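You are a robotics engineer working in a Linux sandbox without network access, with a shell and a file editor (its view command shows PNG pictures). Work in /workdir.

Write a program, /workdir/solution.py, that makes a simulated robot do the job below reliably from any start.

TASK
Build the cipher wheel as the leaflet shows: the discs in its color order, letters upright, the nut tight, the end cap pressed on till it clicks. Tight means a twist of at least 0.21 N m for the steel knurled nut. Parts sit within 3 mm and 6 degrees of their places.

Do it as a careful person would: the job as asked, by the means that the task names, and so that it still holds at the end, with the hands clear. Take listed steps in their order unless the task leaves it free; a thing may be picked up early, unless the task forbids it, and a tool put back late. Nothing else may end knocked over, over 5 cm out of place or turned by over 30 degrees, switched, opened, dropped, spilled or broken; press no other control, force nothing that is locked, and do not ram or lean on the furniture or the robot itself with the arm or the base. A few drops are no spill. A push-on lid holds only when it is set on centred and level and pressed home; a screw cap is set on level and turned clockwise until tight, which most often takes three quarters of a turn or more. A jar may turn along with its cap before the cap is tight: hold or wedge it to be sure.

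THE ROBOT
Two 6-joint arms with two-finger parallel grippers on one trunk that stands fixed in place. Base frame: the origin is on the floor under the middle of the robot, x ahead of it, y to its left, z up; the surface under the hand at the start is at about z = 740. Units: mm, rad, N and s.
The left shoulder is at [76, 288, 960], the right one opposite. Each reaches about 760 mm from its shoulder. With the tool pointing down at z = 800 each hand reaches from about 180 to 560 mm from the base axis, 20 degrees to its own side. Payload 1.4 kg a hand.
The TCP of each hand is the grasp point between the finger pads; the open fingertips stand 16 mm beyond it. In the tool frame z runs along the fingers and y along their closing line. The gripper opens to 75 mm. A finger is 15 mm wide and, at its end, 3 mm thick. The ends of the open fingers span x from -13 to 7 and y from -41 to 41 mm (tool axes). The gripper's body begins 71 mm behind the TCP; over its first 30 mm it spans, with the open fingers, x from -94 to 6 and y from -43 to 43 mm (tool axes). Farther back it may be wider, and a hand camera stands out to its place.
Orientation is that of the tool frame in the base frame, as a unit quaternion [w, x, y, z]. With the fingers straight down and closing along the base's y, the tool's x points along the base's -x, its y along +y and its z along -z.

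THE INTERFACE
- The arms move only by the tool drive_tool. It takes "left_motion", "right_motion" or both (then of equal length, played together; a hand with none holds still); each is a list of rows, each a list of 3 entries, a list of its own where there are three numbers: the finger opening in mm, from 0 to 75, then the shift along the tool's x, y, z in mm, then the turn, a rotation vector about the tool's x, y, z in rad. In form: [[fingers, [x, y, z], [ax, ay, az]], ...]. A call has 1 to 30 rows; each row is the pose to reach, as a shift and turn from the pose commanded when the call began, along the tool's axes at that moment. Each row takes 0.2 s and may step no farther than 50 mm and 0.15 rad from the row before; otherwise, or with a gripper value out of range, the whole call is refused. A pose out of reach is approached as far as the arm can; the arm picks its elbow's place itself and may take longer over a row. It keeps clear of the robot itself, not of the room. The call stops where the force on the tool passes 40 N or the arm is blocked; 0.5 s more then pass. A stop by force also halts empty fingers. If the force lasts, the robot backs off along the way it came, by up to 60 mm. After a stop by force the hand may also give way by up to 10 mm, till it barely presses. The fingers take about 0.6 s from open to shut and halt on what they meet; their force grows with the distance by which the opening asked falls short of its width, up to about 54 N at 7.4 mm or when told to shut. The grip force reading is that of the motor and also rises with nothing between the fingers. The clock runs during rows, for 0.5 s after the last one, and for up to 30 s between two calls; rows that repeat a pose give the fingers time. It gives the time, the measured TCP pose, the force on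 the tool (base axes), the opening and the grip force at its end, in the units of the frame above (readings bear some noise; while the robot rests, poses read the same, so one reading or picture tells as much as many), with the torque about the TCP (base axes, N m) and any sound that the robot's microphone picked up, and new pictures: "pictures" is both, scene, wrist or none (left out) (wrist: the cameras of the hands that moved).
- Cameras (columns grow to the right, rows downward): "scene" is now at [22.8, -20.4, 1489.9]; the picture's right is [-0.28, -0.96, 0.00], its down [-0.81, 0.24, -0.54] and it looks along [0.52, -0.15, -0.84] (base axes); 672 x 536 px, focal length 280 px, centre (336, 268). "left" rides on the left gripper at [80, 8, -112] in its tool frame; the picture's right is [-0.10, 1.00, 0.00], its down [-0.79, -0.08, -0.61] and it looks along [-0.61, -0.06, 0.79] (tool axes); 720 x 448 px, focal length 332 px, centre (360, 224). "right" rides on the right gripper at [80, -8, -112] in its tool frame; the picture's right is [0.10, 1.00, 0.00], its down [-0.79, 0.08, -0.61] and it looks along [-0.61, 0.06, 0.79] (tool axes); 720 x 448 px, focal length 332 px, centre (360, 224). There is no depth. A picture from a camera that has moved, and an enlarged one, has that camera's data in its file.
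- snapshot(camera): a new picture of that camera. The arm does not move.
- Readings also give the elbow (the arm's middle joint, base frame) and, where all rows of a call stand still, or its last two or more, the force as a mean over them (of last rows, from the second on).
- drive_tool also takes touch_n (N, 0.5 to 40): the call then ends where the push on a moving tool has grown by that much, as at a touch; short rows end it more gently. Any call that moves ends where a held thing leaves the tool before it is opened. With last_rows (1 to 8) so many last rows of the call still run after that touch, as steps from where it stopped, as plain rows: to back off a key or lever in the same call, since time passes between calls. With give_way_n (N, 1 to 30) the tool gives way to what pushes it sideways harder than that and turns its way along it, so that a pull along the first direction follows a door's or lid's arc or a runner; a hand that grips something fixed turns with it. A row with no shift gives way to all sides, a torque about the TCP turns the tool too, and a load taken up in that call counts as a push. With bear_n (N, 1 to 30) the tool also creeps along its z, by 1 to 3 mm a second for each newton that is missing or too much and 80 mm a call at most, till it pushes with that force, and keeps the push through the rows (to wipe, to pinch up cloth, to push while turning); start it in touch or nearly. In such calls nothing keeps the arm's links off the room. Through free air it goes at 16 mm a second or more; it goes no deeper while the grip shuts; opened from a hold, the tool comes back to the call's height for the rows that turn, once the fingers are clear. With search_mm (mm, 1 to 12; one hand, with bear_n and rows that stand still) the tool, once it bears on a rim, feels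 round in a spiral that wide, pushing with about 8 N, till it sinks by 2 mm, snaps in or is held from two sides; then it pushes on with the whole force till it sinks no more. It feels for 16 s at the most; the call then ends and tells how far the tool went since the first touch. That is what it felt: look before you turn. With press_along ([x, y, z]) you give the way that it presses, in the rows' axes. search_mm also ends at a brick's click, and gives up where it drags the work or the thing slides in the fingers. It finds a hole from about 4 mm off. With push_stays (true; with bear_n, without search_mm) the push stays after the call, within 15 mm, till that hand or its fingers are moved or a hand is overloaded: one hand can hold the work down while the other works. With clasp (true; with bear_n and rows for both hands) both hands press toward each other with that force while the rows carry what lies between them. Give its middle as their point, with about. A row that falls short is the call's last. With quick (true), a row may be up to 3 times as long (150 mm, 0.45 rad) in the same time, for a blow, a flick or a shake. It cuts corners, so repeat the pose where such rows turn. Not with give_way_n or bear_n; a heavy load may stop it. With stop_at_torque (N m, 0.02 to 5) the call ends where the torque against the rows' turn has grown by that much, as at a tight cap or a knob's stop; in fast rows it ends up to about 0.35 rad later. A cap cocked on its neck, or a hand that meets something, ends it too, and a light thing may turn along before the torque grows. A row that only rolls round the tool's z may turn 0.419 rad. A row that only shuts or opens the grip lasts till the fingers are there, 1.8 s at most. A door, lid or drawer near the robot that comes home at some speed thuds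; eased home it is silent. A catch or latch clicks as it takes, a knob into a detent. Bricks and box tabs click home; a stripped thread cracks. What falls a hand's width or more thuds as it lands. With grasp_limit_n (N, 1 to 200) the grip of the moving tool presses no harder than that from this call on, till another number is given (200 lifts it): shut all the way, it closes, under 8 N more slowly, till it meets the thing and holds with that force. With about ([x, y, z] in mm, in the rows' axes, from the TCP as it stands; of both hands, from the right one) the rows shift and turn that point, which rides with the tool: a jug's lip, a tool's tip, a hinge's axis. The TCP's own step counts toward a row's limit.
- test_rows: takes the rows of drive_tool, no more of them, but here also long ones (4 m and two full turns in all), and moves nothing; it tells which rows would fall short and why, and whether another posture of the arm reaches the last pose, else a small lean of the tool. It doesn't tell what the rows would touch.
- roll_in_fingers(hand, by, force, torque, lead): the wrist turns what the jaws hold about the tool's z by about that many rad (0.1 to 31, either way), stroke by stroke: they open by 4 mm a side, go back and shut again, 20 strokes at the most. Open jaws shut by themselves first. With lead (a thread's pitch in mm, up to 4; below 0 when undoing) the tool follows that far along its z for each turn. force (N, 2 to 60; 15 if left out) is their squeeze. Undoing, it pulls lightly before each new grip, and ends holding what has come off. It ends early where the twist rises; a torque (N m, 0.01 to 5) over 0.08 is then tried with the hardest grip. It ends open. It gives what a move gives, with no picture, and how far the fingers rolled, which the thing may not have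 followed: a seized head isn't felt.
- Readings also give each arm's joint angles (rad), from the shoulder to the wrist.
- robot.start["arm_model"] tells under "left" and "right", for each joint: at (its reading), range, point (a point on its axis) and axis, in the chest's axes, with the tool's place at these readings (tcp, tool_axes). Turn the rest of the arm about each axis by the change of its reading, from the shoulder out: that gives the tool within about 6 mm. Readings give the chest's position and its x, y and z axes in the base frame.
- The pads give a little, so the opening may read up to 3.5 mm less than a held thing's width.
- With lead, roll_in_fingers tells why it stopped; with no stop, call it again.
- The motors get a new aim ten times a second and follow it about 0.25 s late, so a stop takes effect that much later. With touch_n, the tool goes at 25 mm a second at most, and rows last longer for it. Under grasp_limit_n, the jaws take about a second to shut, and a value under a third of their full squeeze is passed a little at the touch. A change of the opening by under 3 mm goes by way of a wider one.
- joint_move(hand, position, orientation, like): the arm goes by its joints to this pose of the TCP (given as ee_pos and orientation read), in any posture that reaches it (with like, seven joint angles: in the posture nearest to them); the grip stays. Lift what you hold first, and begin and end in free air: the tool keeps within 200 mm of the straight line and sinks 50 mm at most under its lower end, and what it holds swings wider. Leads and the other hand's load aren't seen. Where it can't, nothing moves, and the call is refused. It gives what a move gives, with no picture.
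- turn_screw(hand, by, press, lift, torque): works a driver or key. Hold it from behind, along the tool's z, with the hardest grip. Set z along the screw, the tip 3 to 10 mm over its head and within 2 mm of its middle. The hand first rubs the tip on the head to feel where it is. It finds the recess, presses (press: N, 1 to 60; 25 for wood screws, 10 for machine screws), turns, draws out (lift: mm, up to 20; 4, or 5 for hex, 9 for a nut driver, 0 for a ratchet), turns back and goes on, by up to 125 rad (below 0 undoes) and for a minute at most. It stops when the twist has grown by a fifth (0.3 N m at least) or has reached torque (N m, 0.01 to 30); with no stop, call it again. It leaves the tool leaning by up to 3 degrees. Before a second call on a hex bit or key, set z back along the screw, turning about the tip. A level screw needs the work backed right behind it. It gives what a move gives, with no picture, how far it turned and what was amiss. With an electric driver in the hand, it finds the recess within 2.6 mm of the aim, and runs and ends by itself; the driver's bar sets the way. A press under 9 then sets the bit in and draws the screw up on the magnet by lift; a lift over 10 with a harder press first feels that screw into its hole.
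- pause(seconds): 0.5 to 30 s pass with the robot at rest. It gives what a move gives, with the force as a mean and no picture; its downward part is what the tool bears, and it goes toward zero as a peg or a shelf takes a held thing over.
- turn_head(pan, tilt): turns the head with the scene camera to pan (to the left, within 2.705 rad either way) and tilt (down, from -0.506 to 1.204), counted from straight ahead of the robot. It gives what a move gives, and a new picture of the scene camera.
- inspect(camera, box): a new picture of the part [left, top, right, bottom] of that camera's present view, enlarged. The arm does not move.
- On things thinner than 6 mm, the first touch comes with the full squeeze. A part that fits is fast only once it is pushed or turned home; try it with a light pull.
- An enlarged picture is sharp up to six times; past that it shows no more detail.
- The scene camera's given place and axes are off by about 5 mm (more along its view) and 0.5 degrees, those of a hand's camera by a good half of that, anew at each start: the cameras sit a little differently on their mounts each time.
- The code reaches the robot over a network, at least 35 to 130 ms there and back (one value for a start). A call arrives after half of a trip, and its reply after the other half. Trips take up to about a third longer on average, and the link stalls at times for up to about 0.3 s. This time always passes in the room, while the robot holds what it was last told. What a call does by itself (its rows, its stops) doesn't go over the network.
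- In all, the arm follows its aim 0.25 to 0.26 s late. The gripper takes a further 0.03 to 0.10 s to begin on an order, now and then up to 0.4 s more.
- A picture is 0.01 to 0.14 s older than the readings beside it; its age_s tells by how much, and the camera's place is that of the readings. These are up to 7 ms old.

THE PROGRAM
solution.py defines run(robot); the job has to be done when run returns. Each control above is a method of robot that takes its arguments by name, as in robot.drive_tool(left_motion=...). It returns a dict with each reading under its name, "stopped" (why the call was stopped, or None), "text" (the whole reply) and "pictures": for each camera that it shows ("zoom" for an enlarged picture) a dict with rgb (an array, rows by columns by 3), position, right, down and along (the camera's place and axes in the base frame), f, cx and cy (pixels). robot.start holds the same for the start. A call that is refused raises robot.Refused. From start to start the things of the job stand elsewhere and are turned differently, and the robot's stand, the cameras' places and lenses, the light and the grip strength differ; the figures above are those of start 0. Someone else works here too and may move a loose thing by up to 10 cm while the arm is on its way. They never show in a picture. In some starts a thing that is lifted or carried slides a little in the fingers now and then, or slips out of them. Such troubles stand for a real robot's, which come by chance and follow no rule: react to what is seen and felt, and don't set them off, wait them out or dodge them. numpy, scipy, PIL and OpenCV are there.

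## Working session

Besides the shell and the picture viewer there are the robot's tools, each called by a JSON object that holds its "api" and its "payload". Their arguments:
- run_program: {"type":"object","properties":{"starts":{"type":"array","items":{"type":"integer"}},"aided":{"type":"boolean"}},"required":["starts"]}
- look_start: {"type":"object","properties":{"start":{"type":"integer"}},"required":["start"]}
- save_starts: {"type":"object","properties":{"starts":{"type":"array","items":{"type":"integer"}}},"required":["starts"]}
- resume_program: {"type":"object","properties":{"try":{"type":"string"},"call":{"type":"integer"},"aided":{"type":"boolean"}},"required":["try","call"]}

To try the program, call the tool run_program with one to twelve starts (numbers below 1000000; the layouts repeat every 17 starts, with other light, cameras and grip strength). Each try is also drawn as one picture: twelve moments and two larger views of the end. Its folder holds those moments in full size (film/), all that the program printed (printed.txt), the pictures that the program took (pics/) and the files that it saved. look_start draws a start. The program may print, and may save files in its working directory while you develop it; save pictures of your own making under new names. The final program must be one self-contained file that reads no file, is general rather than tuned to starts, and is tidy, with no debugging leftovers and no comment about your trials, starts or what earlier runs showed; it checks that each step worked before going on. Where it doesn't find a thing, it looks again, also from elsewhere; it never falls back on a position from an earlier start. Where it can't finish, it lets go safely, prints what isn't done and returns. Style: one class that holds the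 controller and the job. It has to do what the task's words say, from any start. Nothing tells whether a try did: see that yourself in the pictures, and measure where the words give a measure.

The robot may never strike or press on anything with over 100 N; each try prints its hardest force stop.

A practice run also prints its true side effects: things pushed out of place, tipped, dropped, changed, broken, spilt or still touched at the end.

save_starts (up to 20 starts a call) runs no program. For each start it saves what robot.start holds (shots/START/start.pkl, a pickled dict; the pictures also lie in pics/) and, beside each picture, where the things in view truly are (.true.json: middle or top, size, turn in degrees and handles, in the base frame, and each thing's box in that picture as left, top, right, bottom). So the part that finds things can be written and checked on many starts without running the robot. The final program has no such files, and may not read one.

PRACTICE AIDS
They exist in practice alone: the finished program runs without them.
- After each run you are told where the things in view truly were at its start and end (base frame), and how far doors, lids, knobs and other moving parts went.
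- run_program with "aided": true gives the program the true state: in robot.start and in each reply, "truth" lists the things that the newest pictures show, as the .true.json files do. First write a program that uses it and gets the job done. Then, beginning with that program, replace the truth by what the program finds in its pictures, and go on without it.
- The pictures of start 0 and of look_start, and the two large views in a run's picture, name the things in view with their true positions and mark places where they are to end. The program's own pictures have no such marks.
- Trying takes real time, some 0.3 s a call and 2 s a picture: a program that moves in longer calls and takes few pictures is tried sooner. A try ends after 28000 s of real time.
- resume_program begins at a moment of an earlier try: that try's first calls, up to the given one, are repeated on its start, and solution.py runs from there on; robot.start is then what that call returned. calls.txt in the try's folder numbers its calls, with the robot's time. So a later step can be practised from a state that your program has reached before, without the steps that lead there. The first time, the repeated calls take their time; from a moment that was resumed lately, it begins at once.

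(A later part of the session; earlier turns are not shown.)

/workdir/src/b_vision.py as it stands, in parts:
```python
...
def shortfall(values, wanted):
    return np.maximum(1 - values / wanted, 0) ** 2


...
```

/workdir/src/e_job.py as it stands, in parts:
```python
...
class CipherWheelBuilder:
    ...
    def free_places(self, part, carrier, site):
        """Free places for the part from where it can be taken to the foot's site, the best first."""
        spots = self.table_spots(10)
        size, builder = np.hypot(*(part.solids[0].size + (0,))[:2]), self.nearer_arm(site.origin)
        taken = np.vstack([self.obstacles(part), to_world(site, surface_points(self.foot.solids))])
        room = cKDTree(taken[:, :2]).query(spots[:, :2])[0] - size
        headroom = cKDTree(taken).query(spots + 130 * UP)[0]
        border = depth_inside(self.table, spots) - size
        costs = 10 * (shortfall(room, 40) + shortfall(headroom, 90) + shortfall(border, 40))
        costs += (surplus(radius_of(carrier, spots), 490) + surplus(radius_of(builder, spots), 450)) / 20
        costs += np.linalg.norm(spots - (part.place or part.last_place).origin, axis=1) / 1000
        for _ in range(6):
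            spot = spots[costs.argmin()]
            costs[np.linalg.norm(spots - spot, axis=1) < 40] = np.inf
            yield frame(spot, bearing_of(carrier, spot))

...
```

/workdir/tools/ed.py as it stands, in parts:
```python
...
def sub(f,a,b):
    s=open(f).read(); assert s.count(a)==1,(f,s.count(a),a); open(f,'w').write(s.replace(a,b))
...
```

View /workdir/view/p1.png

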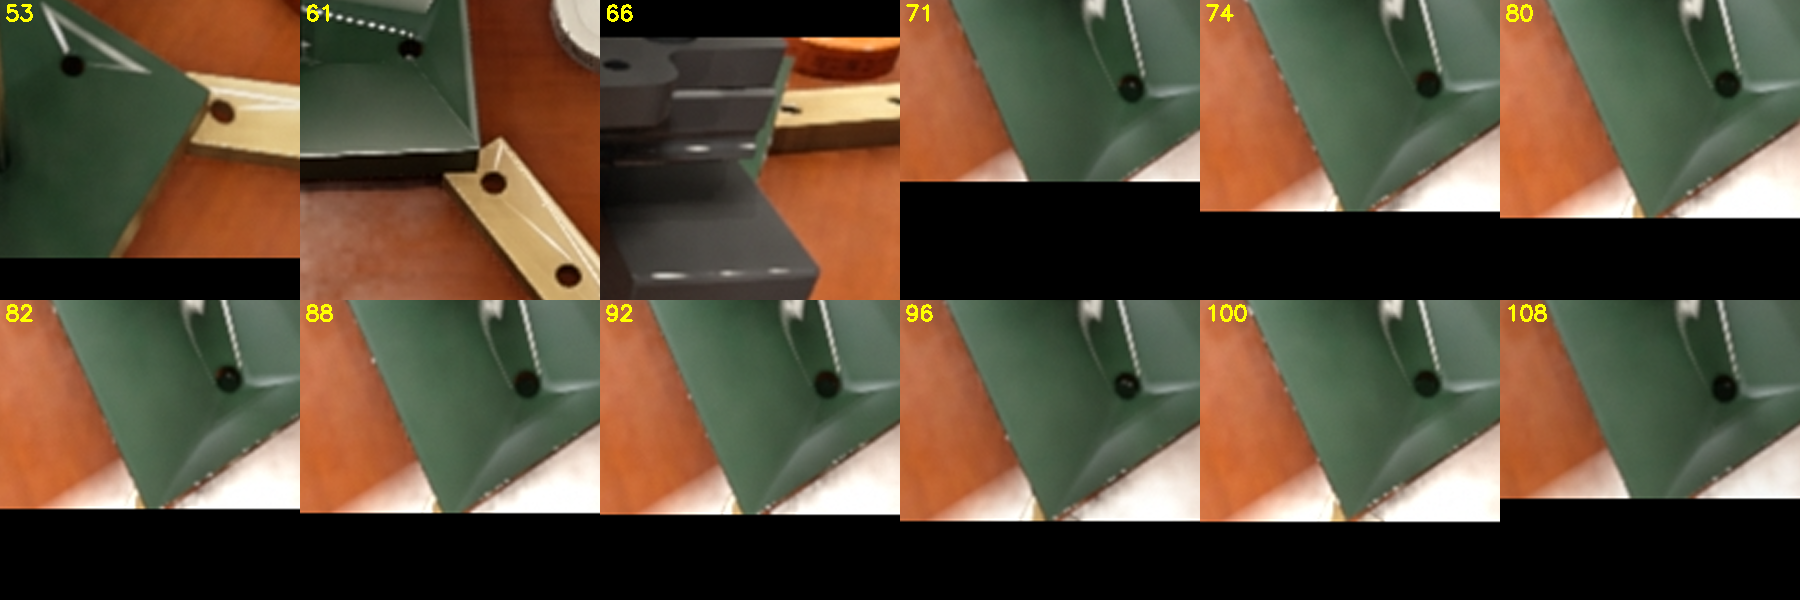

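```bash
cd /workdir && cat tools/ed.py && python3 - <<'E'
exec(open('tools/ed.py').read())
sub(E,"""        costs = 10 * (shortfall(room, 40) + shortfall(headroom, 90) + shortfall(border, 40))
""","""        costs = 10 * (shortfall(room, 40) + shortfall(headroom, 90) + shortfall(border, 40))
        costs += 100 * (np.minimum(room, border) < 12)
""")
E
./mk.sh dev && sed -n 275,316p src/e_job.py && cat src/c_find.py
```

```text
A,B,C,D,E,Z=['/workdir/src/'+f for f in ('a_head.py','b_vision.py','c_find.py','d_plan.py','e_job.py','z_dev.py')]
def sub(f,a,b):
    s=open(f).read(); assert s.count(a)==1,(f,s.count(a),a); open(f,'w').write(s.replace(a,b))
def between(f,a,b,new):
    s=open(f).read(); i=s.index(a); j=s.index(b,i+1); open(f,'w').write(s[:i]+new+s[j:])
2158 solution.py
            paint_hull(scene.behind_leaflet, scene, scene.leaflet, 1, 4)
        scene.known |= scene.behind_leaflet
        for arm in self.arms:
            joints = [joint + circle(0, 0, 70) for joint in (shoulder_of(arm), self.state[arm.name + "_elbow"])]
            paint_hull(scene.known, scene, np.vstack([*joints, to_world(self.tool(arm), HAND)]), 1, 4)

    def update_clutter(self):
        """All that the head sees on the table, other than the known things, is clutter to be kept clear of."""
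        for thing in self.loose_things():
            if thing.place:
                paint_solids(self.scene.known, self.scene, thing.solids, thing.place, 1, 3)
        self.clutter = np.vstack([self.scene.leaflet, clutter_points(self.scene, self.scene.known, self.table)])

    def zoom(self, points, factor=3.2):
        """An enlarged picture of that stretch of the table; the dark floor would spoil its exposure."""
        size, pixels = np.array(self.scene.clear.shape[::-1]), project(self.scene, points)
        half = size / factor / 2
        middle = np.clip([pixels[:, 0].mean(), pixels[:, 1].max() + 6 - half[1]], half, size - half)
        box = [int(value) for value in np.r_[middle - half, middle + half]]
        view = make_view(self.robot.inspect(camera="scene", box=box)["pictures"]["zoom"])
        ground = on_level(view, grid(*map(np.arange, view.clear.shape))[:, ::-1], TABLE)
        view.clear &= depth_inside(self.table[-1:], ground).reshape(view.clear.shape) > 0
        return view

    def hand_view(self, arm, doubt=0.7):
        """The hand camera's picture, set right for the arm's errors, with the hand and its load marked as hidden.

        It also measures how the load sits in the fingers.
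        """
        view, tool = self.plain_hand_view(arm)
        if arm.held:
            hide_hand(view, tool, self.gap(arm) / 2, front_only=True)
            view.screens = [(thing.solids, thing.place) for thing in (self.foot, self.holder) if thing.place]
            fit = fit_held_post if arm.held in self.posts else fit_held
            seen = fit(view, tool, arm.held.solids, placed_in(tool, arm.grasp), doubt)
            arm.grip, view.screens = seen_from(tool, seen), []
            if seen.slid:
                arm.grasp = arm.grip
            paint_solids(view.clear, view, arm.held.solids, seen, 0, 2)
        hide_hand(view, tool, self.gap(arm) / 2)
        return view



# ---------------------------------------------------------------- finding things

def table_mask(view):
    """Pixels of bare table: wide, smooth regions in the table's main colour, glare and shade included."""
    middle = pixels_at(view.hsv, project(view, grid(np.arange(380, 640, 8), spread(320, 8), [TABLE])))
    hue, saturation = np.median(middle[:, :2], axis=0)
    wood = (abs(wrapped(view.hsv[..., 0] - hue, 360)) < 11) & (view.hsv[..., 1] > 0.5 * saturation)
    regions, count = ndimage.label(view.contrast < 1.6 + 0.035 * view.lab[..., 0])
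    index = np.arange(count + 1)
    good = (np.bincount(regions.ravel()) > 1200) & (ndimage.mean(wood, regions, index) > 0.6) & (index > 0)
    table = ndimage.binary_dilation(good[regions], iterations=3, mask=wood | good[regions])
    return ndimage.binary_closing(table, iterations=2).astype(np.uint8)


def table_outline(view, table):
    """The table's convex outline, as rows (a, b, c) with a x + b y + c <= 0 inside.

    Its legs look like its top, so its front edge is the line along which most of it begins.
    """
    rim = np.argwhere(table > ndimage.binary_erosion(table))[:, ::-1]
    xs, ys = np.arange(120, 460, 2), np.arange(-350, 450, 10)
    bare = pixels_at(table, project(view, grid(xs, ys, [TABLE]))).reshape(len(xs), len(ys))
    fronts, lines = np.where(bare.any(0), xs[bare.argmax(0)], np.inf), grid(spread(0.2, 0.005), xs)
    slope, offset = lines[shortfall(abs(lines[:, :1] * ys + lines[:, 1:] - fronts), 8).sum(1).argmax()]
    return np.vstack([ConvexHull(on_level(view, rim, TABLE)[:, :2]).equations, [-1, slope, offset]])


def depth_inside(outline_rows, points):
    return -(points[:, :2] @ outline_rows[:, :2].T + outline_rows[:, 2]).max(1)


def clutter_points(view, table, outline_rows):
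    """Points on the highest things that could stand where the picture shows no bare table."""
    xs, ys, heights = np.arange(180, 800, 10), spread(700, 10), np.arange(0, 290, 12)
    ground = grid(xs, ys, [TABLE])
    covered = pixels_at(1 - table, project(view, heights[:, None] * UP, ground))
    levels = (np.cumprod(covered, axis=1).sum(1) * (depth_inside(outline_rows, ground) > 4)).reshape(len(xs), len(ys))
    filled = levels[..., None] > np.arange(len(heights))
    i, j, k = np.nonzero(filled & ~ndimage.binary_erosion(filled))
    return np.c_[xs[i], ys[j], TABLE + heights[k]].astype(float)


def leaflet_points(view):
    """Points all over the leaflet, which is found by its printed leaf; none if that is not plain to see."""
    rise, half_length = LEAF.size[0] * math.sin(LEAF_SLOPE), LEAF.size[1] + 5
    origins = grid(np.arange(260, 640, 5), spread(700, 5), [TABLE + rise])
    white = cv2.blur(colour_match(view.hsv, LEAF.colour).astype(np.float32), (41, 41))
    origins = origins[pixels_at(white, project(view, origins)) > 0.6]
    slopes = turned(np.outer(spread(20, 2) * DEGREE, UP)) @ turned([0, -LEAF_SLOPE, 0])
    starts = [start for axes in slopes for start in scan(view, [LEAF], origins, [0.0], 1, 9, axes, 1.5, True, 0.4)]
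    fits = [fit_solids(view, [LEAF], start, [5, 5, 1, 0.002, 0.002, 0.03], start) for start in starts]
    leaf = max(fits, key=lambda place: place.match, default=None)
    if leaf is None or leaf.match < 0.45:
        return np.zeros((0, 3))
    front, ridge = to_world(leaf, np.outer([-1, 1], [LEAF.size[0], 0, 0]))
    prop = ridge - 2 * rise * UP + LEAF_PROP * unit(leaf.axes[:, 0] * [1, 1, 0])
    profile = np.vstack([ridge, along([np.array([front, ridge, prop, front])], 10)[0]])
    return (profile[:, None] + np.outer(np.linspace(-half_length, half_length, 44), leaf.axes[:, 1])).reshape(-1, 3)


def standing(seen, earlier):
    """The place seen, stood on the map's table; of two like ends, the same one stays in front as earlier."""
    yaw = yaw_of(earlier or seen)
    return frame([*seen.origin[:2], TABLE], yaw + wrapped(yaw_of(seen) - yaw, math.pi))


def sloping(seen):
    """The place of a round thing, spun about its axis so that its x runs down the slope."""
    x, y, _ = seen.axes[:, 2]
    return frame(seen.origin, axes=turned(math.atan2(y, x) * UP) @ turned([0, lean_of(seen), 0]))


def end_for_end(post):
    """The same place of a post, with its other end counted as the top."""
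    return sloping(frame(to_world(post, 2 * POST_MIDDLE), axes=post.axes * [1, -1, -1]))


def levelled(post):
    """A post's place, turned about its middle so that it lies level."""
    axes = sloping(post).axes @ turned([0, math.pi / 2 - lean_of(post), 0])
    return frame(to_world(post, POST_MIDDLE) - axes @ POST_MIDDLE, axes=axes)


def height_of(solids, place):
    """How far a thing's lowest point is above the table."""
    rims = [line for solid in solids for z in (solid.low, solid.high) for line in outline(solid, z)]
    return to_world(place, np.vstack(rims))[:, 2].min() - TABLE


def paint_solids(image, view, solids, place, value, margin):
    for solid in solids:
        paint_hull(image, view, to_world(place, np.vstack(outline(solid, solid.low) + outline(solid, solid.high))),
                   value, margin)


def is_angular(solids):
    return len(solids[0].size) == 2


def search_table(view, solids, origins, count=6):
    """Candidates for a thing that stands on the table at one of the origins; a post may also lie there."""
    main = solids[0]
    if main is POST[0]:
        return search_post(view, origins)
    shade = (colour_match(view.hsv, main.colour) * view.clear).astype(np.float32)
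    probe = circle(0, main.high, 0.75 * main.size[-1], np.arange(8) * math.pi / 4)
    origins = origins[pixels_at(shade, project(view, probe, origins)).mean(1) > 0.25]
    yaws, turn = (np.arange(0, 180, 6) * DEGREE, 0.1) if is_angular(solids) else ([0.0], 1e-4)
    places = scan(view, solids, origins, yaws, count, max(main.size[-1], 12), top_only=True, least_colour=0.25)
    return [fit_solids(view, solids, place, [4, 4, 1, 1e-4, 1e-4, turn], place) for place in places]


def search_post(view, origins):
    body = POST[0]
    top_view = Solid(0, body.size[0], ((body.high - body.low) / 2, body.size[0]), "gold")
    guesses = scan(view, POST, origins, [0.0], 2, 12)
    for box in search_table(view, [top_view], origins):
        axes = box.axes @ turned([0, math.pi / 2, 0])
        guesses.append(frame(to_world(box, top_view.high * UP) - axes @ POST_MIDDLE, axes=axes))
    return [fit_solids(view, POST, guess, [4, 4, 1, 0.01, 0.01, 0.1], guess, pivot=to_world(guess, POST_MIDDLE))
            for guess in guesses]


def locate(view, solids, guess, reach, rise, lean):
    """The best fit of a thing within reach of its guessed place, and within rise of that height."""
    yaws = spread(8, 4) * DEGREE if is_angular(solids) else [0.0]
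    turn = 0.1 if is_angular(solids) or lean_of(guess) > ASLANT else 1e-4
    origins = guess.origin + grid(spread(reach, 2.5), spread(reach, 2.5), spread(rise, 4))
    starts = [guess] + scan(view, solids, origins, yaws, 2 if reach < 10 else 3, 5, guess.axes)
    doubt = [reach, reach, rise, lean, lean, turn]
    fits = [fit_solids(view, solids, guess, doubt, start) for start in starts]
    return max(fits, key=lambda place: place.match / (1 + 3 * abs(wrapped(yaw_of(place) - yaw_of(guess)))))


def tipped_places(view, solids, place, lean):
    """The foot tipped about its plate: by steps toward the camera, and sideways as suits its axle best."""
    points, tangents, _ = visible_edges(view, solids, place, 3)
    upper, pivot, toward = points[:, 2] > 2 * PLATE_TOP, PLATE_TOP * UP, unit((view.origin - place.origin) * [1, 1, 0])
    grain = cv2.GaussianBlur(view.grain, (0, 0), 1.3) * view.clear[..., None]
    for nod in spread(2 * lean, 1.4 * DEGREE) if upper.sum() >= 8 else ():
        leans = np.outer(spread(3 * lean, 0.3 * DEGREE), toward) + nod * np.cross(UP, toward)
        places = [frame(to_world(place, pivot) - axes @ pivot, axes=axes) for axes in turned(leans) @ place.axes]
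        yield max(places, key=lambda p: edge_match(view, grain, to_world(p, points[upper]), tangents[upper] @ p.axes.T))


def locate_foot(view, solids, guess, reach, rise, lean):
    """The best fit of the foot. Its many like edges call for starts at several leans."""
    def best_fit(starts):
        fits = [fit_solids(view, solids, guess, [reach, reach, rise, lean, lean, 0.1], start) for start in starts]
        return max(fits, key=lambda place: place.edges / (1 + abs(wrapped(yaw_of(place) - yaw_of(guess)))))

    origins = guess.origin + grid(spread(reach, 2.5), spread(reach, 2.5), spread(rise, 4))
    leans, places = np.outer(spread(2 * lean, 1.4 * DEGREE), unit(view.axes[:, 0] * [1, 1, 0])), [guess]
    for axes in turned(leans) @ guess.axes:
        places += scan(view, solids, origins, spread(8, 4) * DEGREE, 1 + 2 // len(leans), 5, axes, blur=1.3)
    rough = best_fit(places)
    return best_fit([rough, *tipped_places(view, solids, rough, lean)])


def locate_fallen(view, solids, guess, reach):
    """The best fit of a thing that has been dropped: it may lie on others or lean on them."""
    if solids[0] is POST[0]:
        return locate_fallen_post(view, guess, reach)
    if solids[0] is CAP:
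        return locate_fallen_cap(view, guess, reach)
    leans = np.vstack([np.zeros(3), circle(0, 0, 0.3, np.arange(6) * math.pi / 3)])
    fits = [locate(view, solids, frame(guess.origin, axes=turned(lean) @ guess.axes), reach, 16, 0.1) for lean in leans]
    return max(fits, key=lambda place: place.match - 0.25 * lean_of(place))


def locate_fallen_cap(view, guess, reach):
    """The cap stands or lies on its side. End on, it looks alike either way round, so then the guess decides."""
    middle, directions = CAP.high / 2 * UP, np.arange(18) * math.pi / 9
    starts = [sloping(frame(to_world(guess, middle) - axes @ middle, axes=axes))
              for axes in (np.eye(3), *turned(circle(0, 0, math.pi / 2, directions)))]
    fits = [locate(view, [CAP], start, reach, 8, 0.3 * DEGREE) for start in starts]
    return max(fits, key=lambda place: place.match + 0.03 * lean_of(guess) * place.axes[:, 2] @ guess.axes[:, 2])


def locate_fallen_post(view, guess, reach):
    middle, leans = to_world(guess, POST_MIDDLE), grid(spread(0.3, 0.074), spread(0.52, 0.074), [0])
    middles = middle + grid(spread(reach, 2), spread(reach, 2), spread(24, 4))
    starts = [guess]
    for axes in sloping(guess).axes @ turned(leans[np.linalg.norm(leans / [0.31, 0.53, 1], axis=1) < 1]):
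        lowest = middles[:, 2] - abs(axes[2, 2]) * POST_MIDDLE[2] - TABLE
        starts += scan(view, POST, middles[lowest > -2] - axes @ POST_MIDDLE, [0.0], 1, 5, axes, blur=1.3)
    starts.sort(key=lambda start: -showing(view, POST, start))
    fits = [fit_solids(view, POST, start, [3, 3, 2, 0.04, 0.04, 0.04], start, pivot=to_world(start, POST_MIDDLE))
            for start in [guess] + starts[:12]]
    return max(fits, key=lambda place: place.match - 0.2 * np.linalg.norm(place.axes[:, 2] - guess.axes[:, 2]))


def showing(view, solids, place):
    """How well the picture shows the edges of the solids at that place."""
    points, tangents, _ = visible_edges(view, solids, place, 2)
    if len(points) < 8:
        return 0.0
    grain = cv2.GaussianBlur(view.grain, (0, 0), 0.8)
    return edge_match(view, grain, to_world(place, points), tangents @ place.axes.T)[0]


def foot_solids(discs=(), posts=(), bridge=False, nut=None, cap=False):
    """The foot with what has been set on it; nut is the height of the nut's underside."""
    solids, top = [PLATE], PLATE_TOP + DISC_HEIGHT * len(discs)
    if discs:
        solids.append(DISC._replace(low=PLATE_TOP, high=top, colour=discs[-1], bands=tuple(discs)))
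    for x in posts:
        solids += moved(SET_POST, POST_SEAT, x)
    if bridge:
        solids += moved([BRIDGE], BRIDGE_SEAT)
        top = solids[-1].high
    if nut is not None:
        solids += moved([NUT._replace(colour=None)], nut)
        top = solids[-1].high
    for low, high in ((top, THREAD_BOTTOM), (max(top, THREAD_BOTTOM), THREAD_TOP)):
        if low < high:
            solids.append(Solid(low, high, (4,), None))
    solids.append(Solid(max(top, THREAD_TOP), AXLE_TOP, (2.9,), None, bevel=(0.0, 2.6)))
    return solids + (moved([CAP._replace(colour=None)], CAP_SEAT) if cap else [])


def holder_solids(slots):
    return [HOLDER] + [s for x in slots for s in moved(SET_POST, HOLDER.high - TENON, x)]


def hide_hand(view, tool, half_gap, front_only=False):
    """Marks the pixels that the hand covers; with front_only, those in front of what it holds."""
    pieces = [[(6, 0, 16), (6, 2.5, 16), (6, 8, -14), (6, 0, -14)],
              [(6, 0, -14), (6, 8, -14), (6, 24, -47), (6, 24, -66), (6, 0, -66)]]
    if not front_only:
        pieces[0] += [(-8, 0, 16), (-28, 0, -14)]
        pieces[1] += [(-28, 0, -14), (-70, 0, -66)]
    for sign in (-1, 1):
        for piece in pieces:
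            paint_hull(view.clear, view, to_world(tool, np.add(piece, [0, half_gap, 0]) * [1, sign, 1]), 0, 2)
    paint_hull(view.clear, view, to_world(tool, grid([-94, 8], [-60, 60], [-62, -100])), 0)


def fit_fingertips(view, tool, half_gap):
    """Where the picture shows the tool to be, judged by the outline of its fingertips."""
    tip = np.array([(6, 5.6, 0), (6, 2.8, 15.5), (6, 0.3, 15.5), (-8, 0.3, 15.5), (-25, 0.3, -10)]) + [0, half_gap, 0]
    edges = along([tip[i:i + 2] * [1, sign, 1] for i in range(4) for sign in (-1, 1)], 0.8)
    origins = to_world(tool, grid(*[spread(8, 1)] * 3))
    grain = cv2.GaussianBlur(view.grain, (0, 0), 1)
    best = edge_match(view, grain, edges[0] @ tool.axes.T, edges[1] @ tool.axes.T, origins).argmax()
    start = frame(origins[best], axes=tool.axes)
    return fit_edges(view, edges, tool, [3, 3, 3, 0.004, 0.004, 0.004], start, (2, 1.4, 1, 1))


def fit_held(view, tool, solids, guess, doubt):
    """Where the held part is: within doubt of the guess, unless it has plainly slid in the fingers."""
    options = {"pivot": to_world(tool, PAD), "doubt_axes": tool.axes}
    kept = fit_solids(view, solids, guess, doubt * np.array([1, 0.6, 0.7, 0.008, 0.015, 0.015]), guess, **options)
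    origins = guess.origin + grid(spread(10, 1.5), [0], spread(12, 1.5)) @ tool.axes.T
    fits = [fit_solids(view, solids, guess, [5, 0.6, 5, 0.01, 0.1, 0.015], start, **options)
            for start in [guess] + scan(view, solids, origins, [0.0], 2, 5, guess.axes, blur=1.5)]
    slid = max(fits, key=lambda place: place.match)
    kept.slid, slid.slid = False, True
    return slid if slid.match > 1.1 * kept.match + 0.08 else kept


def seek_post_ends(view, tool, guess):
    """The held post moved so that both its ends lie on the picture's; its long sides tell little of that."""
    body, axis, steps = POST[0], guess.axes[:, 2], spread(14, 0.25)
    across = unit(np.cross(tool.axes[:, 1], axis))
    grain = cv2.GaussianBlur(view.grain, (0, 0), 0.8)
    points, tangents, _ = visible_edges(view, POST, guess, 1)
    tangents, offsets, matches = tangents @ guess.axes.T, np.zeros(2), np.zeros(2)
    for k, height in enumerate((body.low, body.high)):
        end = (abs(points[:, 2] - height) < 12) & (abs(tangents @ tool.axes[:, 1]) > 0.5)
        if end.sum() < 6:
            continue
        rim, shifts = to_world(guess, points[end]), steps[:, None] * across
        scores = edge_match(view, grain, rim, tangents[end], shifts)
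        for by, weight in ((4, 0.5), (-4, -0.5)) if height == body.low else ():
            colours = pixels_at(view.hsv, project(view, rim + by * axis, shifts))
            scores += weight * colour_match(colours, body.colour).mean(1)
        scores /= 1 + (steps / 12) ** 2
        if scores.max() > 0.15:
            offsets[k], matches[k] = steps[scores.argmax()], scores.max()
    swing = turned(np.cross(axis, across) * (offsets[1] - offsets[0]) / (body.high - body.low))
    place = frame(guess.origin + offsets[0] * across, axes=swing @ guess.axes)
    place.origin -= body.low * (place.axes[:, 2] - axis)
    place.match, place.slid = matches.mean(), abs(offsets).max() > 6
    return place


def fit_held_post(view, tool, solids, guess, doubt):
    """Where a held post is, near the guess."""
    start, axis = seek_post_ends(view, tool, guess), guess.axes[:, 2]
    across = unit(np.cross(tool.axes[:, 1], axis))
    place = fit_edges(view, visible_edges(view, solids, start, 1.5)[:2], guess, [doubt, 0.6, 1.5, 0.01, 0.03, 0.01],
                      start, (1.4, 1, 1), to_world(tool, PAD), np.c_[across, np.cross(axis, across), axis])
    place.slid = start.slid
    return place


def find_swung_post(view, tool, expected):
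    """Where a held post is that may have swung and slid far between the pads.

    It mirrors the table, so faint edges count. Seen end on, it would always match, so their length counts too.
    """
    view.grain *= ((view.contrast + 2.5) / (view.contrast + 1))[..., None]
    pad, fits = to_world(tool, PAD), []
    for swing, height in product(np.arange(-60, 111, 4) * DEGREE, (89, 74, 59)):
        axes = tool.axes @ turned([0, swing + math.pi, 0])
        guess = frame(pad - height * axes[:, 2], axes=axes)
        origins = to_world(guess, grid(spread(6, 1), spread(1.5, 0.5), spread(6, 2)))
        fits += [fit_solids(view, POST, guess, [3, 1, 3, 0.02, 0.05, 0.01], start, pivot=pad, doubt_axes=axes)
                 for start in [guess] + scan(view, POST, origins, [0.0], 2, 4, axes, blur=1.3)]

    def evidence(place):
        length = len(visible_edges(view, POST, place, 2)[0])
        return (place.edges - 0.2) * math.sqrt(length) * (1.5 + place.axes[:, 2] @ expected.axes[:, 2])

    return max(fits, key=evidence)
```

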